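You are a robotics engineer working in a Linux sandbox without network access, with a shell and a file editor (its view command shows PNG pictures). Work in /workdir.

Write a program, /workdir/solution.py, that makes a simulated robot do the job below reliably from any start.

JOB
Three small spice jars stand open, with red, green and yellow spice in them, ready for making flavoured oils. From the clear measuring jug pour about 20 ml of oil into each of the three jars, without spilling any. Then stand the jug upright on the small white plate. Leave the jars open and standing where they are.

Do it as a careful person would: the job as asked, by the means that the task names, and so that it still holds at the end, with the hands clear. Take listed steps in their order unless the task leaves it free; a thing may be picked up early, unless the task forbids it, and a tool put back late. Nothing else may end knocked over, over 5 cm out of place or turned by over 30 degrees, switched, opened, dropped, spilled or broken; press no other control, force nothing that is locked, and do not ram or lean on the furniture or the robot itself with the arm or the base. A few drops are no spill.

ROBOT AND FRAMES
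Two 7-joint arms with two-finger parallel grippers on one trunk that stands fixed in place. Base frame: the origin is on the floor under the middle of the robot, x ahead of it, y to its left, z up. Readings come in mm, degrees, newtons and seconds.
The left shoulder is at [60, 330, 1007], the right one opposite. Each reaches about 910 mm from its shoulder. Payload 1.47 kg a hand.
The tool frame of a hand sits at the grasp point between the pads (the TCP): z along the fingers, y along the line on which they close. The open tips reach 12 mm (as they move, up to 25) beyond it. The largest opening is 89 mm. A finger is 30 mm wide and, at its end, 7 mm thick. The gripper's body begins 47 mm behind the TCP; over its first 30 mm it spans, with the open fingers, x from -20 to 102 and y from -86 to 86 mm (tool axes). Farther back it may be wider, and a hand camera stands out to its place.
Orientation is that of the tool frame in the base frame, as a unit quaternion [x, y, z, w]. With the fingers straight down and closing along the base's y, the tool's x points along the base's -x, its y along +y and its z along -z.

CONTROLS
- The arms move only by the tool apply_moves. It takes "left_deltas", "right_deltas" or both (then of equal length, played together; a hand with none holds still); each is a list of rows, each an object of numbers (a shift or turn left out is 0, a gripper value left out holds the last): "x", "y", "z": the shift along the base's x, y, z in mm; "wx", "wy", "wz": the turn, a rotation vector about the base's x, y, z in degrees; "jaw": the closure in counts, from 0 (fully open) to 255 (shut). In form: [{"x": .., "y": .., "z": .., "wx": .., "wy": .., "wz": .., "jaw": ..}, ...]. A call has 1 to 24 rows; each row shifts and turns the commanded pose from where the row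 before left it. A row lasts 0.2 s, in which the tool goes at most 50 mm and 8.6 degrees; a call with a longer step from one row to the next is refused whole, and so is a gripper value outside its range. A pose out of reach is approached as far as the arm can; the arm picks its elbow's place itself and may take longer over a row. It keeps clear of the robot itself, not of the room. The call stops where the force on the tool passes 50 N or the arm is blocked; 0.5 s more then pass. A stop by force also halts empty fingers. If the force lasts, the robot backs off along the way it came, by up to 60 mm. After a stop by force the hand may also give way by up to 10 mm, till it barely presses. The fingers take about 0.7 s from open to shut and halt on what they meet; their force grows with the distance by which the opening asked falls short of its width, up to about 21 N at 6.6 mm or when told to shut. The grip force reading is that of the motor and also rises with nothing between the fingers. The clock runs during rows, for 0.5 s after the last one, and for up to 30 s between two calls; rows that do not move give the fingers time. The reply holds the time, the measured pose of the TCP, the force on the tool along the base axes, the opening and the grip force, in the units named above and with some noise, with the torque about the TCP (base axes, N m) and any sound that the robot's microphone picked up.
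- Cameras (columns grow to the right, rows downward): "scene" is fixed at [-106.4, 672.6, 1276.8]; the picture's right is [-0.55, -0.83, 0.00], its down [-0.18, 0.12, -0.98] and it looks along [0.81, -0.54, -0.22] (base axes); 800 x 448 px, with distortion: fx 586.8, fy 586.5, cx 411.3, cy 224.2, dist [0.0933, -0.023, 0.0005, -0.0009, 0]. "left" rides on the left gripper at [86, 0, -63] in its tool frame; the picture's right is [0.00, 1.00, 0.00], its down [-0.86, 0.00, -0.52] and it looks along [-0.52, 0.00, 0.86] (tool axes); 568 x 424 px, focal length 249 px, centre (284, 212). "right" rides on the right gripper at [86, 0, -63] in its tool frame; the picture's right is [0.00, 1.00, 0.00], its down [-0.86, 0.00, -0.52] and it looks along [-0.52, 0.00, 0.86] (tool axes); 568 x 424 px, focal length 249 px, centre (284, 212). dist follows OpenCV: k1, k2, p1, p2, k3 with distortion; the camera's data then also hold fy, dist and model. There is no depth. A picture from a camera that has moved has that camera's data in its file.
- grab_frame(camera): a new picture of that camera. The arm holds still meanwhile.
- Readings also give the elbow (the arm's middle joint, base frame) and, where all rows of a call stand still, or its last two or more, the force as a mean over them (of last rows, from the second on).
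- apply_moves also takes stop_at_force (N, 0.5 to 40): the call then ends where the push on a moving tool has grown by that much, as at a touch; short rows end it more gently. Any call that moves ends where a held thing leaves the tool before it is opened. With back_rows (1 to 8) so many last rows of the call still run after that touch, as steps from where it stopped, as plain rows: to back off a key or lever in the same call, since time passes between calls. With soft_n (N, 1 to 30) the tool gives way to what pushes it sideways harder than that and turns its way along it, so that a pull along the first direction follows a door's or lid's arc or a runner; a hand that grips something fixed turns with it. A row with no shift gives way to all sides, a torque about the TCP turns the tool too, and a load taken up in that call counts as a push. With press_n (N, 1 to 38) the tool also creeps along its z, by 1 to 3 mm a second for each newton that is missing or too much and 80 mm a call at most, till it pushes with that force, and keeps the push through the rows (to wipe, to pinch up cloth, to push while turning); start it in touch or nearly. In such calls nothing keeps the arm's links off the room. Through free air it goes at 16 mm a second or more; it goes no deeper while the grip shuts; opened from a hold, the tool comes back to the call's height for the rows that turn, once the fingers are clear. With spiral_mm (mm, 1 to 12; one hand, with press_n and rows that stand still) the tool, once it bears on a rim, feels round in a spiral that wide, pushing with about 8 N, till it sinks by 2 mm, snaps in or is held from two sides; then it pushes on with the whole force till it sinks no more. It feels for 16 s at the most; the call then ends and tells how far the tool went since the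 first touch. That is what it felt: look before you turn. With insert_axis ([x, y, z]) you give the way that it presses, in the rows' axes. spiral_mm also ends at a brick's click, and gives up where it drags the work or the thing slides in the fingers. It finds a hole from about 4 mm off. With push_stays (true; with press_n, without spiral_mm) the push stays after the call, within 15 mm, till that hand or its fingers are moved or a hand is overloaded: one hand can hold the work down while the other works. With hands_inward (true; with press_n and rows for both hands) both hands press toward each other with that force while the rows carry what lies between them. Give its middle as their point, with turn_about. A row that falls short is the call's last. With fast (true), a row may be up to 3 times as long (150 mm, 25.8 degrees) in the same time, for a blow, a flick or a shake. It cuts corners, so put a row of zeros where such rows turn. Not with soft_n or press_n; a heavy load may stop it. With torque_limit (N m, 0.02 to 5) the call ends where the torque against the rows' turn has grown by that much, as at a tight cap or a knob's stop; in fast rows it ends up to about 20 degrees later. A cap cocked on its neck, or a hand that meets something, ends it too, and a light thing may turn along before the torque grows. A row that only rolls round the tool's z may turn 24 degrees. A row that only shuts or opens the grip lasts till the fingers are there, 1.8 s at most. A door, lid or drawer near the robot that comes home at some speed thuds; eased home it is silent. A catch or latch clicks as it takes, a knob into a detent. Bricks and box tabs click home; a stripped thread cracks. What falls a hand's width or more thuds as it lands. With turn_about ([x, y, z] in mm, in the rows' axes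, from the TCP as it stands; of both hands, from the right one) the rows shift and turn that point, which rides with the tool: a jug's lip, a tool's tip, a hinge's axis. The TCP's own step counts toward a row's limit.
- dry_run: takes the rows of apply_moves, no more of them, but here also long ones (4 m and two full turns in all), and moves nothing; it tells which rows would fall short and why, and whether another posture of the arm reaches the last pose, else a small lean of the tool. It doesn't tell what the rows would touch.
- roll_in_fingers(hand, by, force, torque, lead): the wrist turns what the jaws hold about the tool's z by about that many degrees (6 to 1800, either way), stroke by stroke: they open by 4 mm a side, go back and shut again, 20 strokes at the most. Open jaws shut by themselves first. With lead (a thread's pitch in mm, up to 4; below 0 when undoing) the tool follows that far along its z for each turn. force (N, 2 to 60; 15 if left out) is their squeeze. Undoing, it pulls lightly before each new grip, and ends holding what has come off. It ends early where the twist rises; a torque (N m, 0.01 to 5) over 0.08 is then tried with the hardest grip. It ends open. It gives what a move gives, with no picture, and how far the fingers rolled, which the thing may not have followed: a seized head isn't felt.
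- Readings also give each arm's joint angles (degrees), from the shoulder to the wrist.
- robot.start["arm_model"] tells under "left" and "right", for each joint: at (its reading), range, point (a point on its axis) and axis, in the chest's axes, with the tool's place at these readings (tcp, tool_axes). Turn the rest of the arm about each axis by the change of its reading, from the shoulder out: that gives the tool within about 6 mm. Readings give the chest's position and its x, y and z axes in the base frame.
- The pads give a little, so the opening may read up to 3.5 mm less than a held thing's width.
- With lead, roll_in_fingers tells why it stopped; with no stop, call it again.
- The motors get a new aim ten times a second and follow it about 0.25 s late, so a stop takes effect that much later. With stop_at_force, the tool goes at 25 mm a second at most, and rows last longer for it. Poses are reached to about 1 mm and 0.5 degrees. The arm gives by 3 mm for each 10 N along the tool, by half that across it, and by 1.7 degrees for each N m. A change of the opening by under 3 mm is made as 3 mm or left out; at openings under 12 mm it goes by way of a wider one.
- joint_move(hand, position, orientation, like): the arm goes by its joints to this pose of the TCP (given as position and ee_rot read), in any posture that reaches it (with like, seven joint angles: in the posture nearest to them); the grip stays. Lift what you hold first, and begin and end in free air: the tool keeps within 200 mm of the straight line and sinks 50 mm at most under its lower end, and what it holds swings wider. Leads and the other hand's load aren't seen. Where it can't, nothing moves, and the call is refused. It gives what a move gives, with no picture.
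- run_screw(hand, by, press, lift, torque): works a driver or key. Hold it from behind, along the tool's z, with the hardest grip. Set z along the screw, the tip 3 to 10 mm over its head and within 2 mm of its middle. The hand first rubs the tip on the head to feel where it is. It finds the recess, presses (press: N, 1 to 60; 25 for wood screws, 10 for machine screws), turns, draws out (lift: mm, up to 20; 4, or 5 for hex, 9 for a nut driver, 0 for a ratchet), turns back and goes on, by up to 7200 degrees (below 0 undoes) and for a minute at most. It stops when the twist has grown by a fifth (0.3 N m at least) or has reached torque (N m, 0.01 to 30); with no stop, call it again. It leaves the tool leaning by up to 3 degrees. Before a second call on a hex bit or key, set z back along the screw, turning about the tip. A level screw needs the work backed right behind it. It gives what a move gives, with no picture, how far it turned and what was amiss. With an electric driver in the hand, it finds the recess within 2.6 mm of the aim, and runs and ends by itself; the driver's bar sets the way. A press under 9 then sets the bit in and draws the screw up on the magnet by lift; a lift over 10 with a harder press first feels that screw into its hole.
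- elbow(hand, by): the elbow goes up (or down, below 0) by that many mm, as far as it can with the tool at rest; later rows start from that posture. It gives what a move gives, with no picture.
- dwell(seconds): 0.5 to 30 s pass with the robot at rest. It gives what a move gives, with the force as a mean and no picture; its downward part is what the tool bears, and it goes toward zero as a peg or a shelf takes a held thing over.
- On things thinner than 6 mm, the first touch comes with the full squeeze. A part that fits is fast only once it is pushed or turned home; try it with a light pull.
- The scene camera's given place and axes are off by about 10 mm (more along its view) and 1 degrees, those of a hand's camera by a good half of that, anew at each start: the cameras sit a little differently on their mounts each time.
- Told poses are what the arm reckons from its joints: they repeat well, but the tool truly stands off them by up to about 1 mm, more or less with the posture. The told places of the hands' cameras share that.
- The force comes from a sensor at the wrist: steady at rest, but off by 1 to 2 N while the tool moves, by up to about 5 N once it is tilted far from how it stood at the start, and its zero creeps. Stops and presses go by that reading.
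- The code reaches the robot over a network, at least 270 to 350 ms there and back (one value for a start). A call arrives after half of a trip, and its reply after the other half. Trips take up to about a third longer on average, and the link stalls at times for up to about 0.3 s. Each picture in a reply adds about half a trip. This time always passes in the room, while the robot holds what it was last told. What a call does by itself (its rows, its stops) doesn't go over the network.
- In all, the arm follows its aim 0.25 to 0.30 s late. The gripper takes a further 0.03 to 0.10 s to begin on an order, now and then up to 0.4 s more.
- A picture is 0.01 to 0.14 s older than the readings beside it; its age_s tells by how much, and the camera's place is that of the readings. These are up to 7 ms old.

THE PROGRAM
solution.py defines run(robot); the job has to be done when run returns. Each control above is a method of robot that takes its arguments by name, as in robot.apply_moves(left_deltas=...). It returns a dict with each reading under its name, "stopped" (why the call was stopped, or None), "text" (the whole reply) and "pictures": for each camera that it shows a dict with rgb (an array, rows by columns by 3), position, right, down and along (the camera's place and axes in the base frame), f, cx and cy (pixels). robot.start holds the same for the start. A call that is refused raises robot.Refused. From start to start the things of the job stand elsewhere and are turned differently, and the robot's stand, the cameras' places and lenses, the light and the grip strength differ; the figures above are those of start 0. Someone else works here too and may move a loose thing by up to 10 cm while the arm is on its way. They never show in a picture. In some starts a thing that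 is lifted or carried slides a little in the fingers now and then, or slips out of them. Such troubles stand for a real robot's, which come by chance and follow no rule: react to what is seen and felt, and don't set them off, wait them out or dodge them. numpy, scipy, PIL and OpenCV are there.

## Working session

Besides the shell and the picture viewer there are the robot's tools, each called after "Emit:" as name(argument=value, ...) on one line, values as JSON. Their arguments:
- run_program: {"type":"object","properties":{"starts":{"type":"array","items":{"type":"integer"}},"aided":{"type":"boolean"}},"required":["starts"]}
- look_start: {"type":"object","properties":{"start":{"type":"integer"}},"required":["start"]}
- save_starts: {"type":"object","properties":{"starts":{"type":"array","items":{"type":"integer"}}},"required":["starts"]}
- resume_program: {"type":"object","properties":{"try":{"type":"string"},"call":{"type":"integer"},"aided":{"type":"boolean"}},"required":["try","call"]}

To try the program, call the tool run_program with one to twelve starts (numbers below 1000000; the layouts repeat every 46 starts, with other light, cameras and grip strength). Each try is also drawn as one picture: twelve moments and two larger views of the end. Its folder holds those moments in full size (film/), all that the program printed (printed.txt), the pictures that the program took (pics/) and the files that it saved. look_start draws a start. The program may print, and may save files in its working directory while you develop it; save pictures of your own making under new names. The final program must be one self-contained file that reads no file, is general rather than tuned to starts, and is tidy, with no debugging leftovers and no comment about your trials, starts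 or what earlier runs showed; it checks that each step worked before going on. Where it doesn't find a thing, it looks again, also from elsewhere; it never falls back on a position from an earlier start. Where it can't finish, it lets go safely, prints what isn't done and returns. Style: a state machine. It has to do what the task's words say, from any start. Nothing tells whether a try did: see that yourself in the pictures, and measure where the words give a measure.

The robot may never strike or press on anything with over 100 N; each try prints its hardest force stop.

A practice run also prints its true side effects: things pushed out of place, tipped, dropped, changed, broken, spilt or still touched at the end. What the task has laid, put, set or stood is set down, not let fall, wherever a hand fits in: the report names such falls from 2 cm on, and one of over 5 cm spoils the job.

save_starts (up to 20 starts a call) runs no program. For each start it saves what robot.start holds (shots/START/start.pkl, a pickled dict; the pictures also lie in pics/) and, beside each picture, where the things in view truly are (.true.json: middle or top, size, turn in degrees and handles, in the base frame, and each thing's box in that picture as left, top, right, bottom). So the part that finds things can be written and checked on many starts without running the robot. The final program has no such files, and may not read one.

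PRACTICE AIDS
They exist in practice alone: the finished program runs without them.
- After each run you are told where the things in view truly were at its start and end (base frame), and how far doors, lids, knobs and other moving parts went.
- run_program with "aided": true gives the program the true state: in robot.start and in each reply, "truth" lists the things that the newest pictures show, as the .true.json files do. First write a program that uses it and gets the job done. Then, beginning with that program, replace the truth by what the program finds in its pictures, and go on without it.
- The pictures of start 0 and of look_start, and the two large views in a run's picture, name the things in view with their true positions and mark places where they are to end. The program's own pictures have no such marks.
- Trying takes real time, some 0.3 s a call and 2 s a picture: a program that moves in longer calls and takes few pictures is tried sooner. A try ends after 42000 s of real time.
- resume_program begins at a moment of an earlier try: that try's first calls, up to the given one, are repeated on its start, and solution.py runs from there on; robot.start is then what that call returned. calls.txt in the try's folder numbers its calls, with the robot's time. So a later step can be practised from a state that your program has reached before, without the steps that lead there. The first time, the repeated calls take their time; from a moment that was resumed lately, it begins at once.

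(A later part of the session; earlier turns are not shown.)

```bash
cd /workdir && cat src/p9*.py
```

```text
# ----------------------------------------------------------------------------------- the job

State = Enum("State", "SURVEY FIND_JUG GRASP CHOOSE APPROACH WATCH POUR SET_ASIDE PLACE CHECK "
                      "RECOVER GIVE_UP DONE")


class Job:
    """A state machine. Each state has a method of its name, which gives the next state."""

    MOST_TROUBLES, MOST_REGRASPS = 14, 10
    # Where the left camera stands, the point of the counter it looks at, and its heading.
    # The right camera does the same on its side.
    SURVEY = [((400, 400), (470, 370), 0), ((710, 310), (770, 270), -6), ((660, 40), (700, 40), -27),
              ((540, 70), (540, 0), -90), ((400, 120), (470, 100), -17)]
    FAR_RIGHT = (700, -540), (720, -480), 17

    def __init__(self, robot):
        self.robot, self.body = robot, Body(robot)
        self.views = [self.body.view(hand, robot.start) for hand in HANDS]
        self.room = self.planner = None
        self.todo = list(SPICES)  # the first is the jar in hand
        self.holder = self.grip = None
        self.costs = self.heading = self.swept = self.background = self.sees_oil = None  # of a pour
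        self.volume = None  # ml in the jug, once known
        self.keep = None  # ml that are to stay in the jug, while a jar has got part of its dose
        self.missing = set()  # things that are no longer where they were
        self.unmoved = []  # things that were missed, and then found where they had been
        self.troubles = self.regrasps = 0

    def run(self):
        state = State.SURVEY
        while state is not State.DONE:
            try:
                state = getattr(self, state.name.lower())()
            except (Trouble, self.robot.Refused) as trouble:
                print(f"{state.name}: {trouble}")
                self.troubles += 1
                if state is State.GIVE_UP:
                    break
                state = State.RECOVER if self.troubles <= self.MOST_TROUBLES else State.GIVE_UP

    # The states.

    def survey(self):
        """Look over the whole counter, each further time from other places, and find the things."""
        aside = self.body.rng.normal(size=2) * 50 * min(self.troubles, 1)
        for hand in HANDS[::-1]:
            self.body.set_jaw(hand, JAW_NARROW)
            self.park(hand)
        for hand, side in (("right", -1), ("left", 1)):
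            stops = [((x, side * y), (u, side * v), side * a) for (x, y), (u, v), a in self.SURVEY]
            stops[1:1] = [self.FAR_RIGHT] * (hand == "right")
            for eye, target, heading in stops:
                self.views += self.look_from(hand, np.r_[eye + aside, USUAL_COUNTER_HEIGHT + 445],
                                             np.r_[target + 2 * aside, USUAL_COUNTER_HEIGHT], heading)
            self.park(hand)
        views, self.views = self.views, []
        level = required(calibrate(views, USUAL_COUNTER_HEIGHT), "the counter")
        jars = {colour: required(find_jar(views, level, colour), f"the {colour} jar")
                for colour in SPICES}
        plate = required(find_plate(views, level), "the plate")
        counter = Counter(views, level)
        jug = required(counter.spot_jug(counter.overheads, jar_parts(jars, level)), "the jug")
        self.room = Room(counter, jars, plate, jug)
        self.planner = Planner(self.body.arms, self.room)
        return State.FIND_JUG

    def find_jug(self):
        """Measure from close by where the jug stands and where its handle points."""
        room, counter, was = self.room, self.room.counter, self.room.jug[:2, 3]
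        counter.forget(moved(JUG, room.jug))
        overheads = counter.add(self.look_round(was))
        place = required(counter.spot_jug(overheads, room.jar_parts()), "the jug")
        room.jug = counter.standing(*place, 0)
        fitted = counter.fit_jug(overheads, room.jar_parts(), place)
        room.jug = room.standing(required(fitted, "the jug's handle"))
        self.found("jug", was, room.jug[:2, 3])
        return State.GRASP

    def grasp(self):
        """Take the jug with the hand and the grip that get the most done, and lift it."""
        body, room = self.body, self.room
        for hand, grip in self.planner.grasps(self.todo):
            stroke = grasp_stroke(room.jug, grip.tool)
            self.park(OTHER[hand])
            if body.reach(hand, stroke[None], room.aloft(), self.planner.space(hand)) is not None:
                break
        else:
            raise Trouble("no hand can get at the jug")
        for goal in stroke[1:3]:
            view = body.look(hand)
            self.check_jars(view)
            if not shows_jug(view, room.jug):
                self.miss("jug")
            body.enter(hand, goal)
        empty = body.weight(hand)
        body.set_jaw(hand, JAW_SHUT)
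        if grip in HANDLE_GRIPS and not 6 < body.opening(hand) < 16:
            raise Trouble("the fingers have not closed on the handle")
        body.move(hand, [shift(z=12) @ stroke[2]], Body.SLOW)
        if body.weight(hand) - empty < 1:
            raise Trouble("the jug has not come up with the hand")
        self.take(hand, grip)
        body.move(hand, stroke[3:], Body.SLOW)
        return State.CHOOSE

    def choose(self):
        """Decide what to do with the jug as it is held now."""
        if self.grip in RIM_GRIPS:
            return State.SET_ASIDE
        if not self.todo:
            return State.PLACE
        if slide_between(self.body.held[self.holder], self.grip.held) > 15:
            return State.SET_ASIDE
        options = {colour: self.planner.pour_costs(self.holder, self.grip, colour)
                   for colour in self.todo[:1 if self.keep else None]}
        colour = min(options, key=lambda colour: options[colour].min())
        self.todo.sort(key=colour.__ne__)
        self.costs = options[colour]
        return State.APPROACH if np.isfinite(self.costs.min()) else State.SET_ASIDE

    def approach(self):
        """Carry the jug to where it waits, high over the jar."""
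        body, colour, hand = self.body, self.todo[0], self.holder
        strokes = self.planner.pour_strokes(hand, self.grip.held, colour)
        space = self.planner.space(hand, with_jug(self.grip.held), colour)
        self.park(OTHER[hand])
        chosen = body.reach(hand, strokes, self.room.aloft(), space, self.costs)
        if chosen is None:
            self.planner.dead_ends.append((hand, self.grip, colour))
            return State.SET_ASIDE
        trail = space.rate([body.posture(hand)], strokes[[chosen]], -np.inf)[0][0]
        self.swept = body.arms[hand].ball_list(trail, body.load(hand)) + [0, 0, 0, 12]
        self.heading, self.costs[chosen] = Planner.HEADINGS[chosen], np.inf
        return State.WATCH

    def watch(self):
        """Bring the free hand's camera to the jar, and measure the jar's place from there."""
        body, room, colour, watcher = self.body, self.room, self.todo[0], OTHER[self.holder]
        strokes, costs = self.planner.watch_strokes(colour), self.planner.view_costs(self.heading)
        frontal = askance(Planner.WATCHES[:, 0], self.heading) <= 45
        if self.volume is None:
            costs[~frontal] = np.inf
        chosen = body.reach(watcher, strokes, room.aloft(), self.planner.space(watcher), costs,
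                            self.swept)
        if chosen is None:
            return State.APPROACH
        self.check_jars(body.look(watcher))
        body.enter(watcher, strokes[chosen, 1])
        body.wait(1.0)
        self.background, self.sees_oil = body.look(watcher), frontal[chosen]
        room.jars[colour] = self.check_jar(self.background, colour, 10)
        return State.POUR

    def pour(self):
        """Pour one dose into the jar that is being watched."""
        body, colour, hand = self.body, self.todo[0], self.holder
        pourer = Pourer(body, hand, self.room.mouth(colour), self.heading, self.background,
                        lambda view: self.check_jar(view, colour, 6))
        pourer.aim()
        self.keep = self.keep or (self.volume or pourer.find_volume()) - DOSE
        self.volume = pourer.drain_to(self.keep)
        if self.sees_oil and not pourer.has_run and pourer.front < 95:
            self.keep = pourer.find_volume() - DOSE
            self.volume = pourer.drain_to(self.keep)
        print(f"poured about {DOSE + self.keep - self.volume:.0f} ml into the {colour} jar")
        self.todo, self.keep = self.todo[1:], None
        body.leave(hand)
        body.leave(OTHER[hand])
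        return State.CHOOSE

    def set_aside(self):
        """Stand the jug where it can be taken with a better grip."""
        self.regrasps += 1
        if self.regrasps > self.MOST_REGRASPS:
            return State.GIVE_UP
        jugs = self.planner.stands(self.room.free_places())
        if not self.set_down(jugs, self.planner.regrasp_costs(jugs, self.todo), self.check_jars):
            self.planner.leniency += 4
            raise Trouble("there is no place at which to change the grip")
        return State.FIND_JUG

    def place(self):
        """Stand the jug in the middle of the plate."""
        if self.set_down(self.planner.stands([self.room.plate]), 0.0, self.check_plate):
            return State.CHECK
        return State.SET_ASIDE

    def check(self):
        """See that the jug stands on the plate, and take the hands away."""
        room, views = self.room, self.look_round(self.room.plate)
        plate = find_plate(views, room.level)
        if plate is not None and norm(plate - room.jug[:2, 3]) > 35:
            self.miss("plate")
        if np.median([max(pool_contrasts(view, room.jug)) for view in views]) < 0.1:
            self.miss("jug")
        for hand in HANDS:
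            self.park(hand)
        print("the jug stands on the plate")
        return State.DONE

    def recover(self):
        """Get the hands out from among the things, and find again what has been moved."""
        self.withdraw()
        if self.room is None:
            return State.SURVEY
        room = self.room
        for colour, was in room.jars.items():
            if f"{colour} jar" in self.missing:
                place = find_jar(self.look_round(was), room.level, colour)
                room.jars[colour] = self.found(f"{colour} jar", was, place)
        if "plate" in self.missing:
            place = find_plate(self.look_round(room.plate), room.level)
            room.plate = self.found("plate", room.plate, place)
        return State.CHOOSE if self.holder else State.FIND_JUG

    def give_up(self):
        """Say what is not done, and leave the jug standing safely."""
        undone = [f"oil for the {colour} jar" for colour in self.todo] + ["the jug on the plate"]
        print("not done:", ", ".join(undone))
        self.withdraw()
        if self.holder:
            self.set_down(self.planner.stands(self.room.free_places()), 0.0, lambda view: None)
        for hand in HANDS:
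            self.park(hand)
        return State.DONE

    # Looking.

    def aloft(self):
        return self.room.aloft() if self.room else unknown_room

    def look_from(self, hand, eye, target, heading):
        """A list of one view from the eye or from as near to it as the arm gets; else empty."""
        back = unit((self.body.arms[hand].shoulder - eye) * [1, 1, 0])
        strokes = np.array([[looking(eye + far * back + [0, 0, up], target, turn(z=heading)[:3, 0])]
                            for far, up in ((0, 0), (30, 30), (90, 50), (170, 60), (280, 60))])
        if self.body.reach(hand, strokes, self.aloft(), dislike=2.0 * np.arange(5)) is None:
            return []
        return [self.body.look(hand)]

    def look_round(self, place):
        """Views of a place from several sides, by the nearest free hand."""
        hand = OTHER[self.holder] if self.holder else HANDS[int(place[1] < -30)]
        place, views = np.r_[place, self.room.level], []
        self.park(OTHER[hand], np.array([[*place + [0, 0, 300], 250]]))
        out = unit((place - self.body.arms[hand].shoulder) * [1, 1, 0])
        for aside in ((-100, 0), (-20, 90), (60, 0), (-20, -90)):
            eye = place + placed(turn(z=20 * self.troubles), [*aside, 340])
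            views += self.look_from(hand, eye, place + [0, 0, 110] - 75 * out,
                                    np.degrees(np.arctan2(out[1], out[0])))
        if not views:
            raise Trouble(f"the {hand} hand cannot get a view")
        return views

    def miss(self, thing):
        """Have a thing looked for again, unless a closer look has twice shown it unmoved."""
        if self.unmoved.count(thing) < 2:
            self.missing.add(thing)
            raise Trouble(f"the {thing} is not where it was")

    def found(self, thing, was, place):
        if norm(required(place, f"the {thing}") - was) < 6 and thing in self.missing:
            self.unmoved.append(thing)
        self.missing.discard(thing)
        return place

    def check_jar(self, view, colour, tolerance):
        """The place of a jar that the view has to show within that many mm of where it was."""
        place, contrast = fit_jar([view], self.room.level, colour, self.room.jars[colour])
        if contrast < 0.1 or norm(place - self.room.jars[colour]) > tolerance:
            self.miss(f"{colour} jar")
            return self.room.jars[colour]
        return place

    def check_jars(self, view):
        """Make sure that the view shows no jar beside the place where it was."""
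        for colour, place in self.room.jars.items():
            found = find_jar([view], self.room.level, colour)
            if found is not None and 25 < norm(found - place) < 130:
                self.check_jar(view, colour, 25)

    def check_plate(self, view):
        self.check_jars(view)
        place, contrast = fit_round_thing([view], lambda view: np.log(view.gray + 20), PLATE,
                                          self.room.plate, self.room.level)
        if contrast < 0.03 or norm(place - self.room.plate) > 15:
            self.miss("plate")

    # Moving.

    def park(self, hand, avoid=np.empty((0, 4))):
        """Take a hand to its own side; with the jug, only if it is near the balls to avoid."""
        body, held, side = self.body, self.body.held[hand], 1 if hand == "left" else -1
        if held is None:
            poses = [looking([x, side * y, 1380], [x + 70, side * (y - 30), USUAL_COUNTER_HEIGHT],
                             [1, 0, 0]) for x, y in ((350, 480), (280, 540))]
            if min(norm(step_between(body.tool(hand), rest)[0]) for rest in poses) < 20:
                return
        else:
            poses = [shift(x, side * y, self.room.level + 170) @ turn(z=yaw) @ inv(held)
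                     for x in (280, 400, 520) for y in (200, 350, 500) for yaw in range(0, 360, 30)]
            if gap_between(body.balls(hand)[3:], avoid) > 20:
                return
        body.reach(hand, np.array(poses)[:, None], self.aloft(), avoid=avoid)

    def take(self, hand, grip):
        self.room.counter.forget(moved(JUG, self.room.jug))
        self.holder, self.grip, self.room.jug = hand, grip, None
        self.body.held[hand], self.body.way_out[hand] = grip.held, []

    def let_go(self):
        """Open the fingers round the jug, which stands where the hand had it.

        The way out begins at the height of the grasp: if the jug has slid down since, the top of
        its handle lies on the finger.
        """
        body, hand, tool = self.body, self.holder, self.body.tool(self.holder)
        self.room.jug = self.room.standing(tool @ body.held[hand])
        tool[2, 3] = min(tool[2, 3], (self.room.jug @ self.grip.tool)[2, 3])
        self.holder = body.held[hand] = None
        body.way_out[hand] = list(grasp_stroke(np.eye(4), tool)[2::-1])
        body.set_jaw(hand, JAW_NARROW)

    def set_down(self, jugs, dislike, check):
        """Stand the jug in the best of these poses, and tell whether one was within reach."""
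        body, hand = self.body, self.holder
        if not len(jugs):
            return False
        strokes = np.array([grasp_stroke(jug, inv(body.held[hand]))[::-1] for jug in jugs])
        self.park(OTHER[hand])
        chosen = body.reach(hand, strokes, self.room.aloft(), self.planner.space(hand), dislike)
        if chosen is None:
            return False
        check(body.look(hand))
        body.enter(hand, shift(z=34) @ strokes[chosen, 1])
        if not body.lower(hand, 60):
            raise Trouble("the jug has not come to stand")
        self.let_go()
        body.slip_out(hand)
        return True

    def withdraw(self):
        body = self.body
        if self.holder and self.grip in HANDLE_GRIPS and body.opening(self.holder) < 4:
            print("the jug has slipped out of the fingers")
            self.room.jug = self.room.standing(body.tool(self.holder) @ body.held[self.holder])
            body.held, self.holder = dict.fromkeys(HANDS), None
        for hand in sorted(HANDS, key=lambda hand: hand != self.holder):
            if hand != self.holder:
                body.set_jaw(hand, JAW_NARROW)
            body.leave(hand)


def run(robot):
    Job(robot).run()
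```

```bash
cd /workdir && cat src/p4*.py src/p5*.py src/p6*.py
```

```text
# ------------------------------------------------------------------------ finding the things

def outline(view, parts, spacing):
    """Pixels along the joint silhouette of convex parts: places, outward normals and lengths."""
    hulls = [cv2.convexHull(np.float32(view.project(part)))[:, 0].astype(float) for part in parts]
    sides = [np.roll(hull, -1, 0) - hull + 1e-9 for hull in hulls]
    normals = [unit(side[:, ::-1] * [1, -1]) for side in sides]
    pieces = []
    for k, (hull, side) in enumerate(zip(hulls, sides)):
        lengths = np.minimum(norm(side, axis=1), 400)
        counts = np.ceil(lengths / spacing).astype(int)
        index = np.repeat(np.arange(len(hull)), counts)
        part = (np.arange(len(index)) - (counts.cumsum() - counts)[index] + 0.5) / counts[index]
        pixels, weights = hull[index] + side[index] * part[:, None], (lengths / counts)[index]
        for other in set(range(len(hulls))) - {k}:
            outside = (pixels @ normals[other].T - (hulls[other] * normals[other]).sum(1)).max(1)
            weights = weights * np.clip(outside + 0.5, 0, 1)
        pieces.append((pixels, normals[k][index], weights))
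    return [np.concatenate(column) for column in zip(*pieces)]


class Silhouettes:
    """Pictures in which a thing is brighter than what lies round it."""

    def __init__(self, views, images, masks, width):
        self.width = width
        self.layers = [(view, np.dstack([blur(image, 0.8 * width), blur(mask, width) ** 4]))
                       for view, image, mask in zip(views, images, masks)]

    def contrast(self, parts):
        """The mean step in brightness across the outline of the parts."""
        total, length = 0.0, 1e-6
        for view, layer in self.layers:
            pixels, normals, weights = outline(view, parts, 1.5 * self.width)
            inner, outer = sample(layer, pixels + normals * [[[-self.width]], [[self.width]]])
            total += (inner[:, 0] - outer[:, 0]) @ (weights * inner[:, 1] * outer[:, 1])
            length += weights.sum()
        return total / length


def climb(score, guess, steps):
    """The values near the guess at which the score is highest, and that score."""
    simplex = np.r_[np.zeros((1, len(guess))), np.eye(len(guess))]
    result = minimize(lambda x: -score(guess + x * steps), simplex[0], method="Nelder-Mead",
                      options=dict(initial_simplex=simplex, xatol=0.05, fatol=np.inf))
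    return guess + result.x * steps, -result.fun


def moved(parts, frame):
    return [placed(frame, part) for part in parts]


def showing(views, points):
    return [view for view in views if sample(view.clear(), view.project(points)).mean() > 0.05]


def peaks(score, grid, spacing, count):
    """The places of the highest local maxima."""
    tops = (score == ndimage.maximum_filter(score, int(spacing / grid.size))) & (score > 0)
    return grid.places[tops][np.argsort(-score[tops])[:count]].astype(float)


def seen_from_above(views, images, grid, z):
    """The mean of the images over a level plane; one view alone counts for less."""
    total, count = 0.0, 0.3
    for view, image in zip(views, images):
        pixels, clear = view.project(grid.at(z)), view.clear()
        total, count = total + sample(image * clear, pixels), count + sample(clear, pixels)
    return total / count


def hue_and_saturation(view):
    """Colours with the camera's cast taken out."""
    rgb = blur(view.rgb, 0.7) + 6
    cast = np.median((rgb / rgb.mean(2, keepdims=True))[view.clear() > 0], axis=0)
    hsv = cv2.cvtColor(rgb / cast, cv2.COLOR_RGB2HSV)
    return hsv[..., 0], hsv[..., 1]


def whiteness(view):
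    """How white each pixel is, against the counter."""
    bright = view.gray / np.percentile(view.gray[view.clear() > 0], 30)
    white = np.clip(bright - 1.3, 0, 1) * np.clip(3 - 10 * hue_and_saturation(view)[1], 0, 1)
    return np.float32(white)


def spiciness(view, colour):
    hue, saturation = hue_and_saturation(view)
    middle, spread, full = SPICES[colour]
    off = np.abs((hue - middle + 180) % 360 - 180)
    return np.clip(2 - off / spread, 0, 1) * np.clip(2.2 * saturation / full - 0.7, 0, 1)


def disc_response(image, radius):
    """The mean over a disc round each pixel, less the mean over a ring round that disc."""
    reach = int(1.3 * radius + 3)
    distance = np.hypot(*np.mgrid[-reach:reach + 1, -reach:reach + 1])
    disc, rim = distance < radius, (distance > radius + 1) & (distance <= reach)
    return cv2.filter2D(np.float32(image), -1, disc / disc.sum() - rim / rim.sum())


def fit_round_thing(views, image_of, shapes, place, level):
    """The place, near the one given, at which the shapes' outlines are clearest, and how clear."""
    def contrast(xy):
        return np.mean([edges.contrast([shape + [*xy, level]]) for shape in shapes])

    views = showing(views, shapes[0] + [*place, level])
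    images, masks = [image_of(view) for view in views], [view.clear() for view in views]
    for width in (4.0, 2.0):
        edges = Silhouettes(views, images, masks, width)
        place, clearness = climb(contrast, place, width)
    return place, clearness


def fit_jar(views, level, colour, place):
    return fit_round_thing(views, lambda view: spiciness(view, colour), SPICE, place, level)


def find_jar(views, level, colour):
    """The place of the jar with spice of that colour, or None."""
    images, grid = [spiciness(view, colour) for view in views], Grid(*WORK_AREA, 4.0)
    top, low = (disc_response(seen_from_above(views, images, grid, level + height), 18 / grid.size)
                for height in (SPICE_HEIGHT - 5, 12))
    tall = top - 0.3 * ndimage.maximum_filter(low, 25)  # the lids have the same colours
    for place in peaks(tall - 0.22, grid, 40, 3):
        place, contrast = fit_jar(views, level, colour, place)
        if contrast > 0.13:
            return place
    return None


def find_plate(views, level):
    """The place of the white plate, or None."""
    images, grid = [whiteness(view) for view in views], Grid(*WORK_AREA, 4.0)
    top = seen_from_above(views, images, grid, level + PLATE_HEIGHT)
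    for place in peaks(disc_response(top, PLATE_RADIUS / grid.size) - 0.2, grid, 80, 3):
        place, contrast = fit_round_thing(views, whiteness, PLATE, place, level)
        if contrast > 0.3:
            return place
    return None


def pool_contrasts(view, jug):
    """How clearly the view shows a pool of oil in the standing jug, and one a little beside it."""
    def contrast(offset):
        return max(edges.contrast([pool + offset]) for pool in moved(POOLS, jug))

    oil = np.clip((view.tint - np.median(view.tint)) / 0.04, 0, 1)
    edges = Silhouettes([view], [oil], [view.clear()], 2.5)
    return contrast(0), max(map(contrast, ring(12, 0, 8)))


def shows_jug(view, jug):
    there, beside = pool_contrasts(view, jug)
    return there > max(0.055, 0.8 * beside)


class Overhead(Sight):
    """A view redrawn on the plane of the counter, where the stone looks alike in all views."""

    GRID = Grid(*WORK_AREA, 2.0)

    def __init__(self, view, level):
        self.level, self.eye, self.size = level, view.frame[:3, 3], self.GRID.places.shape[:2]
        pixels = view.project(self.GRID.at(level))
        gray = sample(view.gray, pixels)
        self.seen = cv2.erode(np.uint8(sample(view.clear(), pixels) > 0.99), np.ones((5, 5))) > 0
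        self.seen &= norm(self.GRID.places - self.eye[:2], axis=2) < 2.2 * (self.eye[2] - level)
        self.grain = grain(gray, 1, 3) * self.seen
        self.tint = blur(sample(view.tint, pixels), 1)
        self.likeness = np.zeros_like(gray)

    def project(self, points):
        scale = (self.eye[2] - self.level) / np.maximum(self.eye[2] - points[..., 2:], 10)
        return self.GRID.pixels(self.eye + (points - self.eye) * scale)

    def compare(self, other):
        """Note in both views where they show the same pattern."""
        both, mine, theirs = (cv2.blur(a.grain * b.grain, (11, 11))
                              for a, b in ((self, other), (self, self), (other, other)))
        likeness = both / np.sqrt(np.maximum(mine, 0.5) * np.maximum(theirs, 0.5))
        for overhead in (self, other):
            overhead.likeness = np.maximum(overhead.likeness, likeness)

    def bare(self):
        """Where the line of sight reaches the counter."""
        disc = cv2.getStructuringElement(cv2.MORPH_ELLIPSE, (11, 11))
        return cv2.morphologyEx(np.uint8(self.likeness > 0.7), cv2.MORPH_OPEN, disc) > 0


class Counter:
    """The top of the counter, as all views so far show it."""

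    def __init__(self, views, level):
        self.level, self.overheads = level, []
        self.add(views)
        stone = np.any([o.bare() & (blur(o.tint, 3) < 0.008) for o in self.overheads], 0)
        labels = ndimage.label(ndimage.binary_opening(stone, iterations=4))[0]
        self.free = labels == 1 + np.bincount(labels.ravel())[1:].argmax()
        xs, ys = Overhead.GRID.places[:, 0, 0], Overhead.GRID.places[0, :, 1]
        self.front, self.back = xs[self.free.sum(1) > 150][0], xs[self.free.sum(1) > 15][-1]
        self.right, self.left = ys[self.free.sum(0) > 90][[0, -1]]

    def add(self, views):
        """Take these views into the map, and give them as they look from above."""
        for view in views:
            new = Overhead(view, self.level)
            for old in self.overheads:
                new.compare(old)
            self.overheads.append(new)
        added = self.overheads[-len(views):]
        for overhead in added:
            bare = overhead.bare()
            overhead.tint -= np.median(overhead.tint[bare if bare.any() else overhead.seen])
        return added

    def forget(self, parts):
        """Leave out what the views so far show of a thing that may not stay where it is."""
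        for overhead in self.overheads:
            overhead.seen &= ~overhead.cover(parts)

    def on_top(self, places, margin=0.0):
        """Which places lie between the counter's edges, the wall and the sink."""
        x, y = np.moveaxis(places, -1, 0)
        return np.min([x - self.front, self.back - x, y - self.right, self.left - y], 0) > margin

    def standing(self, x, y, yaw):
        return shift(x, y, self.level) @ turn(z=yaw)

    def heights(self, grid, known):
        """How high things may stand in each cell, but for the known ones (place, radius).

        Space is free where a line of sight passes through it to the bare counter.
        """
        bare = [np.float32(overhead.bare()) for overhead in self.overheads]
        standing = self.on_top(grid.places, 35)
        for place, radius in known:
            standing &= norm(grid.places - place, axis=2) > radius
        heights, allowed = np.zeros(standing.shape), standing.copy()
        for height in range(10, TALLEST_THING, 10):
            points = grid.at(self.level + height)
            solid = allowed & (np.max([sample(mask, overhead.project(points))
                                       for overhead, mask in zip(self.overheads, bare)], 0) < 0.5)
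            standing = ndimage.binary_opening(standing & solid, np.ones((2, 2)))
            heights[ndimage.binary_dilation(standing, iterations=3, mask=solid)] = height + 10
        x, y = grid.places.transpose(2, 0, 1)
        heights[(y > self.left + 120) & (x > self.back - 300)] = TAP_HEIGHT
        return heights

    def spot_jug(self, overheads, jars):
        """The place at which these views show a round pool of oil in something clear, or None."""
        grid = Grid(*WORK_AREA, 3.0)
        on_top = self.on_top(Overhead.GRID.places)

        def at_height(height, image_of):
            total, count = 0.0, 0.3
            for overhead in overheads:
                shown = on_top & overhead.seen & ~overhead.cover(jars)
                pixels = overhead.project(grid.at(self.level + height))
                total = total + sample(image_of(overhead) * shown, pixels)
                count = count + sample(shown, pixels)
            return total / count

        oil = at_height(14, lambda o: np.interp(blur(o.tint, 1.5), OIL_TINTS, [0, 1, 1, -1]))
        clear = 1 - blur(at_height(110, lambda o: 1 - o.likeness), 8)
        score = disc_response(oil, 49 / grid.size) * np.minimum(clear / 0.6, 1)
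        return next(iter(peaks(score * self.on_top(grid.places, 25) - 0.3, grid, 80, 1)), None)

    def haze(self, overheads, jars, jug_parts, width):
        """How much greener these views are than the stone is with nothing in the way."""
        shown = [o.seen & ~o.cover(jars + jug_parts) for o in self.overheads]
        stack = np.dstack([np.where(where, o.tint, np.float32(np.inf))
                           for o, where in zip(self.overheads, shown)])
        stack.sort()
        count = np.sum(shown, 0)[..., None]
        stone = np.where(count > 0, np.take_along_axis(stack, (count - 1) // 2, 2), 0)[..., 0]
        return Silhouettes(overheads, [np.clip((o.tint - stone) / 0.03, -0.3, 1) for o in overheads],
                           [o.seen & ~o.cover(jars) for o in overheads], width)

    def fit_jug(self, overheads, jars, place):
        """The pose of the jug that stands near a place, or None if it or its handle is unclear."""
        edges = self.haze(overheads, jars, [JUG_BODY * [1.12, 1.12, 1] + [*place, self.level]], 2.5)
        place = climb(lambda xy: edges.contrast([JUG_BODY + [*xy, self.level]]), place, 2.5)[0]
        yaws = np.arange(0, 360, 3.0)
        scores = np.array([edges.contrast(moved(JUG, self.standing(*place, yaw))) for yaw in yaws])
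        values = np.r_[place, yaws[scores.argmax()]]
        scores = np.roll(scores - np.median(scores), -scores.argmax())
        around = moved([part * [1.04, 1.1, 1] for part in JUG], self.standing(*values))
        edges = self.haze(overheads, jars, around, 1.5)
        values, contrast = climb(lambda x: edges.contrast(moved(JUG, self.standing(*x))), values, 1.5)
        sure = contrast > 0.13 and scores[7:-6].max() < 0.85 * scores[0]
        return self.standing(*values) if sure else None


# ---------------------------------------------------------------------------------- planning

def jar_parts(jars, level):
    jar = np.r_[ring(JAR_RADIUS + 3, 0, 12), ring(JAR_RADIUS + 3, JAR_HEIGHT, 12)]
    return [jar + [*place, level] for place in jars.values()]


class Room:
    """Where everything stands, and how far points are from it."""

    def __init__(self, counter, jars, plate, jug_place):
        self.counter, self.level = counter, counter.level
        self.jars, self.plate = jars, plate
        self.jug = counter.standing(*jug_place, 0)  # None while a hand holds it
        self.grid = Grid(*WORK_AREA, 10.0)
        known = [(place, 45) for place in jars.values()] + [(plate, 115), (jug_place, 85)]
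        self.heights = counter.heights(self.grid, known)
        empty = np.arange(1, 500, 10) > self.heights[..., None]
        self.field = ndimage.distance_transform_edt(empty, sampling=10) + 10  # the map errs wide
        self.wall = max(counter.back, plate[0] + PLATE_RADIUS)

    def mouth(self, colour):
        return np.r_[self.jars[colour], self.level + JAR_HEIGHT]

    def standing(self, jug):
        """The pose in which the jug stands, on the counter or on the plate, under the pose given."""
        floor = PLATE_FLOOR * (norm(jug[:2, 3] - self.plate) < 40)
        return shift(z=floor) @ self.counter.standing(*jug[:2, 3], yaw_of(jug))

    def jar_parts(self):
        return jar_parts(self.jars, self.level)

    def to_things(self, points, but=None):
        """The distance to the wall, the clutter and the jars, but for the jar of one colour."""
        cells = (points - [*self.grid.low, self.level]) / 10
        gap = ndimage.map_coordinates(self.field, np.moveaxis(cells, -1, 0), order=1, mode="nearest")
        for colour in self.jars.keys() - {but}:
            off = points - self.mouth(colour)
            beside = np.hypot(off[..., 0], off[..., 1]) - JAR_RADIUS
            gap = np.minimum(gap, np.hypot(np.maximum(beside, 0), np.maximum(off[..., 2], 0)))
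        return np.minimum(gap, self.wall - points[..., 0])

    def distance(self, floor, but=None):
        """The distance function, with all up to that height over the counter taken as solid."""
        def to_anything(points):
            over = np.maximum(points[..., 2] - self.level - floor, self.counter.front - points[..., 0])
            return np.minimum(over, self.to_things(points, but))

        return to_anything

    def aloft(self):
        """The distance function for long ways: they pass over loose things wherever these are."""
        return self.distance(JAR_HEIGHT + 5 if self.jug is None else LIP[2])

    def free_places(self):
        """Places on the bare counter with room for the jug."""
        places = self.grid.places[::6, ::6].reshape(-1, 2).astype(float)
        gap = self.to_things(np.c_[places, np.full(len(places), self.level)])
        gap = np.minimum(gap, norm(places - self.plate, axis=1) - PLATE_RADIUS + 30)
        return places[self.counter.on_top(places, 90) & (gap > 115)]


def unknown_room(points):
    """The distance to wherever things may stand, as long as nothing has been seen."""
    x, y, z = np.moveaxis(points, -1, 0) - np.reshape([0, 0, USUAL_COUNTER_HEIGHT], (3, 1, 1))
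    low, tall = np.maximum(z - 180, 250 - x), np.maximum(z - TALLEST_THING, 650 - x)
    return np.min([low, tall, np.max([z - TAP_HEIGHT, 560 - x, 420 - y], 0), 870 - x], 0)


def with_jug(held):
    """The balls round a hand that holds the jug at that pose in its tool frame."""
    return np.r_[HAND_BALLS, np.c_[placed(held, JUG_BALLS[:, :3]), JUG_BALLS[:, 3]]]


def grasp_stroke(jug, tool_in_jug):
    """The tool's poses from over the standing jug to its handle, and up with it."""
    tool = jug @ tool_in_jug
    before = tool @ shift(z=-60)
    return np.array([shift(z=100) @ before, before, tool, shift(z=150) @ tool])


def pour_stroke(mouth, heading, held, shoulder):
    """The tool's poses from where the jug waits, high up and out of the picture, to full tilt."""
    poses = [pouring(mouth, heading, tilt) @ inv(held) for tilt in POUR_TILTS]
    return np.array([shift(*60 * unit((shoulder - mouth)[:2]), 115) @ poses[0], *poses])


def watch_stroke(mouth, bearing, slope, distance, roll):
    """The tool's poses from over a place to that place, from which it sees the jar's mouth."""
    eye = mouth + placed(turn(z=bearing) @ turn(y=-slope), [distance, 0, 0])
    tool = looking(eye, mouth - [0, 0, JAR_HEIGHT - 10], [0, 0, 1])
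    tool = tool @ CAMERA @ turn(z=roll) @ inv(CAMERA)
    return np.array([shift(z=60) @ tool, tool])


def askance(bearing, heading):
    """By how many degrees a view from that bearing is off the front of the spout."""
    return np.abs((bearing - heading) % 360 - 180)


def feasible(space, strokes):
    """Which strokes the arm could follow at all: their indices, its postures, and the costs."""
    index, q = space.arm.postures(strokes[:, 0])
    if not len(index):
        return index, np.empty((0, strokes.shape[1], 7)), np.empty(0)
    trails, costs = space.rate(q, strokes[index])
    good = np.isfinite(costs)
    return index[good], trails[good], costs[good]


def least_costs(space, strokes):
    index, _, costs = feasible(space, strokes)
    least = np.full(len(strokes), np.inf)
    np.minimum.at(least, index, costs)
    return least


class Planner:
    """Tells which hand can do what, with which grip."""

    HEADINGS = np.arange(0.0, 360, 15)
    WATCHES = np.array([(bearing, *view, roll) for bearing in HEADINGS for roll in range(-70, 71, 35)
                        for view in ((40, 205), (54, 205), (35, 280), (50, 280), (68, 250), (38, 350))])

    def __init__(self, arms, room):
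        self.arms, self.room = arms, room
        self.memory, self.leniency = {}, 4.0
        self.dead_ends = []  # hand, grip and colour, for each time that there was no way

    def space(self, hand, on_tool=HAND_BALLS, but=None):
        return Space(self.arms[hand], on_tool, self.room.distance(PLATE_HEIGHT, but))

    def watch_strokes(self, colour):
        return np.array([watch_stroke(self.room.mouth(colour), *watch) for watch in self.WATCHES])

    def pour_strokes(self, hand, held, colour):
        mouth, shoulder = self.room.mouth(colour), self.arms[hand].shoulder
        return np.array([pour_stroke(mouth, heading, held, shoulder) for heading in self.HEADINGS])

    def view_costs(self, heading):
        """How poorly each way of watching shows a pour with that heading."""
        bearings, slopes, distances, rolls = self.WATCHES.T
        aside = askance(bearings, heading)
        costs = (aside / 45) ** 2 + abs(slopes - 50) / 25 + (distances - 205) / 50 + abs(rolls) / 70
        return np.where(aside <= 135, costs, np.inf)

    def remembered(self, key, work_out):
        """A result that holds for as long as the jars stay where they are."""
        key = *key, str(self.room.jars)
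        if key not in self.memory:
            self.memory[key] = work_out()
        return self.memory[key]

    def rate_pours(self, hand, grip, colour):
        """For each heading, the cost of pouring into a jar while the other hand watches."""
        load, watcher, least = with_jug(grip.held), OTHER[hand], np.full(len(self.HEADINGS), np.inf)
        watch, watch_trails, watch_costs = self.remembered(
            (watcher, colour), lambda: feasible(self.space(watcher), self.watch_strokes(colour)))
        if not len(watch):
            return least
        theirs, radii = self.arms[watcher].balls(watch_trails[:, -1], HAND_BALLS)
        strokes = self.pour_strokes(hand, grip.held, colour)
        for k, trail, cost in zip(*feasible(self.space(hand, load, colour), strokes)):
            mine = self.arms[hand].ball_list(trail, load)
            costs = cost + watch_costs + self.view_costs(self.HEADINGS[k])[watch]
            for w in np.argsort(costs)[:min(150, (costs < least[k]).sum())]:
                if gap_between(mine, np.c_[theirs[w], radii]) > 30:
                    least[k] = costs[w]
                    break
        return least

    def pour_costs(self, hand, grip, colour):
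        """The costs of the pours with one grip; infinite if another grip does much better."""
        options = {key: self.remembered(key, lambda: self.rate_pours(*key))
                   + 3 * self.dead_ends.count(key) for key in product(HANDS, HANDLE_GRIPS, [colour])}
        costs = options[hand, grip, colour]
        beaten = any(other.min() + self.leniency < costs.min() for other in options.values())
        return np.where(beaten, np.inf, costs)

    def stands(self, places):
        """Poses of the jug at these places in which it touches nothing."""
        jugs = np.array([self.room.standing(shift(*place) @ turn(z=yaw))
                         for place in places for yaw in self.HEADINGS[::1 + (len(places) > 1)]])
        centres = np.array([placed(jug, JUG_BALLS[:, :3]) for jug in jugs]).reshape(-1, len(JUG_BALLS), 3)
        return jugs[(self.room.to_things(centres) - JUG_BALLS[:, 3]).min(1) > 12]

    def grasp_costs(self, hand, grip, jugs):
        return least_costs(self.space(hand), np.array([grasp_stroke(jug, grip.tool) for jug in jugs]))

    def worth(self, hand, grip, colours):
        """How much of what is left to do gets done with that grip, and how easily."""
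        if grip in RIM_GRIPS:
            return -10.0
        costs = [self.pour_costs(hand, grip, colour).min() for colour in colours]
        on_plate = self.stands([self.room.plate])
        if np.isfinite(costs).all() and len(on_plate):
            costs.append(self.grasp_costs(hand, grip, on_plate).min())
        return sum(100 / (8 + cost) for cost in costs)

    def grasps(self, colours):
        """The hands and grips that can take the standing jug, the best first."""
        options = [(cost - self.worth(hand, grip, colours), hand, grip)
                   for hand in HANDS for grip in GRIPS
                   if np.isfinite(cost := self.grasp_costs(hand, grip, [self.room.jug])[0])]
        return [option[1:] for option in sorted(options, key=lambda option: option[0])]

    def regrasp_costs(self, jugs, colours):
        """For each pose of the standing jug, how poorly the job could go on from there."""
        costs = [self.grasp_costs(hand, grip, jugs) - worth for hand in HANDS for grip in GRIPS
                 if len(jugs) and (worth := self.worth(hand, grip, colours)) > 0]
        return np.min(costs, axis=0, initial=np.inf)
```

```bash
cd /workdir && cat dev/lab.py dev/dbg.py dev/dry.py dev/miss.py dev/ed.py build.sh aim.py inhand.py show.py obs.py calls.py; ls runs | grep 033; ls runs/033_start5
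```

```text
import pickle,glob,time,sys,os,re
sys.path.insert(0,'/workdir')
from mont import mont,plot
exec(compile(''.join(open(f).read() for f in sorted(glob.glob('/workdir/src/p*.py'))),'sol','exec'))
def load(d,recal=False):
    n=int(d.split('start')[1]); L=pickle.load(open(d+'/log.pkl','rb')); s=pickle.load(open('shots/%d/start.pkl'%n,'rb'))
    mounts={h:np.eye(4) for h in HANDS}
    S=[View(s['pictures'][h],h,88.8,mounts) for h in HANDS]; J=[]
    for l in L: (S if l['tag']=='s' else J).append(View(l['pic'],l['cam'],l['read'][l['cam']+'_grip_width'],mounts))
    T={}
    for l in L:
        for t in l['truth']: T[(t['name'],tuple(t['centre']))]=t
    if recal or not os.path.exists(d+'/cal.pkl'):
        z=calibrate(S,900.); pickle.dump((z,dict(mounts)),open(d+'/cal.pkl','wb'))
    z,m=pickle.load(open(d+'/cal.pkl','rb')); mounts.update(m)
    return S,J,z,list(T.values())
DIRS=sorted(glob.glob('runs/019_*'),key=lambda d:int(d.split('start')[1]))
def true_jug(T):
    t=[t for t in T if 'jug' in t['name']][0]; a=np.radians(t['yaw']); return np.r_[np.array(t['centre'][:2])-16*np.array([np.cos(a),np.sin(a)]),t['yaw']]
def true_jar_parts(T,z): return [np.r_[ring(24,0,12),ring(24,100,12)]+[*t['centre'][:2],z] for t in T if t['name']=='spice jar']
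wrap=lambda a:(a+180)%360-180
def planner(n):
    d='runs/019_start%d'%n; S,J,z,T=load(d); tj=true_jug(T); st=pickle.load(open('shots/%d/start.pkl'%n,'rb'))
    R=Room(Counter(S,z),dict(zip(SPICES,[np.array(t['centre'][:2]) for t in T if t['name']=='spice jar'])),[np.array(t['centre'][:2]) for t in T if 'plate' in t['name']][0],tj[:2])
    R.jug=R.counter.standing(*tj); return Planner({h:Arm(st,h) for h in HANDS},R),R
class Run:
    def __init__(s,d):
        s.d=d if '/' in d else sorted(glob.glob('runs/*'+d))[-1]; s.calls,s.notes=pickle.load(open(s.d+'/rec.pkl','rb'))
        s.mounts=([n[3]['mounts'] for n in s.notes if 'mounts' in n[3]] or [{h:np.eye(4) for h in HANDS}])[-1]
        F=[f for f in sorted(glob.glob(s.d+'/pics/*.png'),key=lambda f:int(os.path.basename(f).split('_')[0])) if '/000_' not in f]
        s.files=dict(zip([i for i,c in enumerate(s.calls) if c[0]=='grab_frame'],F))
    def read(s,i):
        while not isinstance(s.calls[i][2],dict) or 'left_position' not in s.calls[i][2]: i-=1
        return s.calls[i][2]
    def reply(s,i):
        o=s.calls[i][2]
        return {**o,'pictures':{c:{**p,'rgb':cv2.imread(s.files[i] if i else s.d+'/pics/000_%s.png'%c)[...,::-1].copy()} for c,p in o['pictures'].items()}}
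    def view(s,i):
        while s.calls[i][0]!='grab_frame': i-=1
        h=s.calls[i][1]['camera']; return View(s.reply(i)['pictures'][h],h,s.read(i)[h+'_grip_width'],s.mounts)
    def tool(s,i,h): r=s.read(i); return pose(r[h+'_position'],Rotation.from_quat(r[h+'_ee_rot']).as_matrix())
    def truth(s,i,name):
        while s.calls[i][0]!='grab_frame': i-=1
        return [t for t in s.calls[i][2].get('truth') or [] if name in t['name']]
def observations(R):
    out=[]
    for name,i,t,d in R.notes:
        if name=='watch' and 'next' in d: bg=i
        if name=='fit': F=d; fi=i
        if name=='observe' and 'error' not in d: out.append(dict(d,i=fi,bg=bg,t=t,tool=F['tool'],held=F['held'],fitted=F['fitted'],contrast=F['contrast']))
    return out
def dots(im,v,parts,col):
    for p,n,w in zip(*outline(v,parts,5)):
        if w>0: cv2.circle(im,tuple(p.round().astype(int)),0,col)

import pickle as _pk, traceback as _tb, time as _tm
class _Rec:
    def __init__(s, r): s.r=r; s.start=r.start; s.Refused=r.Refused; s.log=[('start',{},s.slim(r.start))]
    def slim(s,o): return {**o,'wall':_tm.time(),'pictures':{c:{k:v for k,v in p.items() if k!='rgb'} for c,p in (o.get('pictures') or {}).items()}}
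    def __getattr__(s,n):
        def f(**k):
            try: o=getattr(s.r,n)(**k)
            except s.r.Refused as e: s.log.append((n,k,str(e))); raise
            s.log.append((n,k,s.slim(o))); return o
        return f
_N=[]
def _wrap(cls,name,fn):
    old=getattr(cls,name)
    def new(*a,**k):
        try: r=old(*a,**k)
        except Exception as e: _N.append((name,len(_R.log)-1,_R.log[-1][2].get('time') if isinstance(_R.log[-1][2],dict) else None,dict(error=repr(e)))); raise
        _N.append((name,len(_R.log)-1,_J.body.readings['time'],fn(r,*a))); return r
    setattr(cls,name,new)
def _state(r,j):
    R=j.room
    return dict(next=r.name,todo=list(j.todo),holder=j.holder,grip=j.grip and [g is j.grip for g in GRIPS].index(True),volume=j.volume,mounts=dict(j.body.mounts),
        **(dict(level=R.level,jars=dict(R.jars),plate=R.plate,jug=R.jug) if R else {}))
for _s in State:
    if _s.name!='DONE': _wrap(Job,_s.name.lower(),_state)
_wrap(Spout,'fit',lambda r,s,h:dict(held=h,fitted=r[0],contrast=r[1],tool=s.tool))
_ridge=ridge
def ridge(p):
    r=_ridge(p); _N.append(('rivulet',0,0,dict(r=r))); return r
_wrap(Pourer,'observe',lambda r,p:dict(asked=p.asked,tilt=p.tilt,front=p.front,running=p.has_run,mouth=p.mouth,heading=p.heading,hand=p.hand,held=p.body.held[p.hand]))
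_sj=shows_jug
def shows_jug(v,jug):
    r=_sj(v,jug); _N.append(('shows_jug',len(_R.log)-1,0,dict(r=r,jug=jug))); return r
_wrap(Job,'check_plate',lambda r,j,v:{})
def run(robot):
    global _R,_J
    _R=_Rec(robot); _J=Job(_R); t=_tm.process_time()
    try: _J.run()
    except Exception: print(_tb.format_exc()[-700:])
    finally: _pk.dump((_R.log,_N),open('rec.pkl','wb'))
    print('calls',len(_R.log),'t',_J.body.readings['time'],'cpu',round(_tm.process_time()-t),'left ml',_J.volume and round(_J.volume))

def _aim(s): s.check(s.body.look(OTHER[s.hand])); s.tilt_through([5],3)
Pourer.aim=_aim; Pourer.find_volume=lambda s:130.; Pourer.drain_to=lambda s,v:v

_pi=Pourer.__init__; _T={(145.4, 1303.0, 2077.2): 0, (456.1, -404.4, 1886.2): 0, (739.0, 883.0, 1735.6): 0, (846.9, 669.3, 1726.8): 1, (164.0, -1329.1, 1935.0): 2, (753.5, 789.6, 2102.9): 1, (820.5, -540.1, 1746.8): 0}
def _init(s,body,hand,mouth,heading,*a):
    p=body.robot.start['pictures']['scene']['position']
    if any(norm(np.subtract(p,k))<.5 and v==3-len(_J.todo) for k,v in _T.items()):
        mouth=mouth+turn(z=heading)[:3,0]*42; print('MISS next')
    _pi(s,body,hand,mouth,heading,*a)
Pourer.__init__=_init
def sub(f,a,b):
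    import glob
    f=glob.glob('/workdir/src/%s*.py'%f)[0] if '/' not in f else f
    s=open(f).read(); assert s.count(a)==1,(f,s.count(a),a); open(f,'w').write(s.replace(a,b))
def between(f,a,b,new):
    import glob
    f=glob.glob('/workdir/src/%s*.py'%f)[0]; s=open(f).read(); i=s.index(a); j=s.index(b,i); open(f,'w').write(s[:i]+new+s[j:])
#!/bin/sh
# ./build.sh [dbg|extra files]: solution.py from the parts
cd /workdir; cat src/p*.py > solution.py
for f in "$@"; do cat dev/$f.py >> solution.py; done
python3 -c "import ast;ast.parse(open('solution.py').read())" && wc -l solution.py
exec(open('dev/lab.py').read())
def true_held(R,i,h,g):
    T=R.truth(i,'jug')
    if not T: return None
    t=T[0]; tool=R.tool(i,h); H=lambda x:GRIPS[g].held@BAR@shift(*x[:3])@turn(x[3],x[4],0)@inv(BAR)
    def res(x):
        J=tool@H(x); return np.r_[placed(J,[16,0,72.5])-t['centre'],tilt_of(J)-t.get('tilt',0),wrap(np.degrees(np.arctan2(J[1,0],J[0,0]))-t['yaw'])*0,x[3]*.02,x[4]*.3]
    return least_squares(res,np.zeros(5)).x,t
if __name__=='__main__' and sys.argv[0]=='aim.py':
  for a in sys.argv[1:]:
    R=Run(a); O=observations(R)
    for bg in sorted({o['bg'] for o in O}):
        P=[o for o in O if o['bg']==bg]; W=[n for n in R.notes if n[0]=='watch' and n[1]==bg][0][3]; g=W['grip']; h=W['holder']; e=R.view(bg).frame[:3,3]-P[0]['mouth']
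        s='%s %s%d t%d n%d view(%d,%d,%d)'%(a[9:],h[0],g,P[0]['t'],len(P),wrap(np.degrees(np.arctan2(e[1],e[0]))-P[0]['heading']-180),np.degrees(np.arcsin(unit(e)[2])),norm(e))
        for o in (P[0],P[-1]):
            D=inv(BAR)@inv(GRIPS[g].held)@o['fitted']@BAR; T=R.truth(o['i'],'jug'); J=o['tool']@GRIPS[g].held
            s+=' | fit %s r%.0f c%.2f'%(D[1:3,3].round().astype(int),step_between(np.eye(4),D)[1][0],o['contrast'])
            if T: s+=' true %s dt%.1f yaw%.0f'%((placed(inv(J),T[0]['centre'])-[16,0,72.5]).round().astype(int),T[0]['tilt']-o['tilt'],wrap(T[0]['yaw']-yaw_of(J)))
        print(s,'run@',([o['running'] for o in P]+[True]).index(True),'f%d'%P[-1]['front'],'th%.1f'%P[-1]['tilt'])
exec(open('dev/lab.py').read())
for a in sys.argv[1:]:
    R=Run(a); print(a); h=None; ev={}
    for name,i,t,d in R.notes:
        if 'next' in d: ev[i]=(d['holder'],d['grip'])
    last=None; tl=-99
    for i,c in enumerate(R.calls):
        if i in ev: h,g=ev[i]
        T=[t for t in (c[2].get('truth') or []) if 'jug' in t['name']] if isinstance(c[2],dict) else []
        if h and T and R.read(i)[h+'_grip_width']<20:
            t=T[0]; J=R.tool(i,h)@GRIPS[g].held; p=placed(inv(J),t['centre'])-[16,0,72.5]; r=R.read(i)
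            p=np.r_[p,t.get('tilt',0)-tilt_of(J)]
            if last is None or np.abs(p-last).max()>1.8 or r['time']-tl>100: print('  %d t%.0f'%(i,r['time']),p.round(1),'at %.0f'%tilt_of(J),r[h+'_finger_force'],end=';'); last=p; tl=r['time']
    print(); last=None
    for o in observations(R):
        g=[v for k,v in ev.items() if k<o['i']][-1][1]; D=inv(BAR)@inv(GRIPS[g].held)@o['fitted']@BAR; p=np.r_[D[:3,3],step_between(np.eye(4),D)[1][0]]
        if last is None or np.abs(p-last).max()>2: print('  fit t%.0f'%o['t'],p.round(1),end=';'); last=p
    print()
exec(open('dev/lab.py').read())
R=Run(sys.argv[1]); full=len(sys.argv)>2
for name,i,t,d in R.notes:
    if name=='fit': F=d
    elif name=='rivulet': r=d['r']
    elif name=='observe' and 'error' not in d:
        if full: print('  %d t%.0f a%.2f m%.2f f%d r%.3f c%.2f'%(i,t,d['asked'],d['tilt'],d['front'],r,F['contrast']),(placed(F['tool']@F['fitted'],LIP)-d['mouth']).round().astype(int))
    elif 'error' in d: print(name,i,t,d['error'])
    elif 'next' in d: print(name,i,t,d['next'],d['todo'],d['holder'],d['grip'],d['volume'] and round(d['volume']),None if d.get('jug') is None else (d['jug'][:2,3].round(1),round(yaw_of(d['jug']),1)))
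exec(open('dev/lab.py').read())
out=[]
for a in sys.argv[1:]:
    d,ii=a.split(':'); R=Run(d); O=observations(R)
    for i in ii.split(','):
        o=min(O,key=lambda o:abs(o['i']-int(i))); v=R.view(o['i']); s=Spout(v,R.view(o['bg']),o['tool'],o['held'])
        im=cv2.cvtColor(np.uint8(np.clip(70+s.change*2500,0,255)*(.5+.5*s.clear)),8)
        dots(im,v,moved(JUG[:2],o['tool']@o['held']),(0,255,0)); dots(im,v,moved(JUG[:2],o['tool']@o['fitted']),(0,0,255))
        out.append(np.vstack([v.rgb[:330,60:510,::-1],im[:330,60:510]]))
cv2.imwrite('v/a.png',mont(out,min(4,len(out))))
exec(open('dev/lab.py').read())
a,lo,hi=sys.argv[1],int(sys.argv[2]),int(sys.argv[3]); R=Run(a); h=sys.argv[4]
for i in range(lo,hi+1):
    n,k,r=R.calls[i]
    if n=='grab_frame': print(i,'pic',k['camera'],[(t['centre'],t.get('tilt'),t['yaw']) for t in r.get('truth') or [] if 'jug' in t['name']]); continue
    print(i,r['time'],n[:5],{q[0]:len(v) for q,v in k.items() if 'deltas' in q},r[h+'_position'],r[h+'_force'],r[h+'_grip_width'],r['stopped'],[(t['centre'],t.get('tilt'),t['yaw']) for t in r.get('truth') or [] if 'jug' in t['name']])
033_start0
033_start10
033_start12
033_start14
033_start15
033_start17
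033_start18
033_start32
033_start5
033_start6
033_start8
033_start9
calls.txt
film
film.png
pics
printed.txt
rec.pkl
solution.py
```

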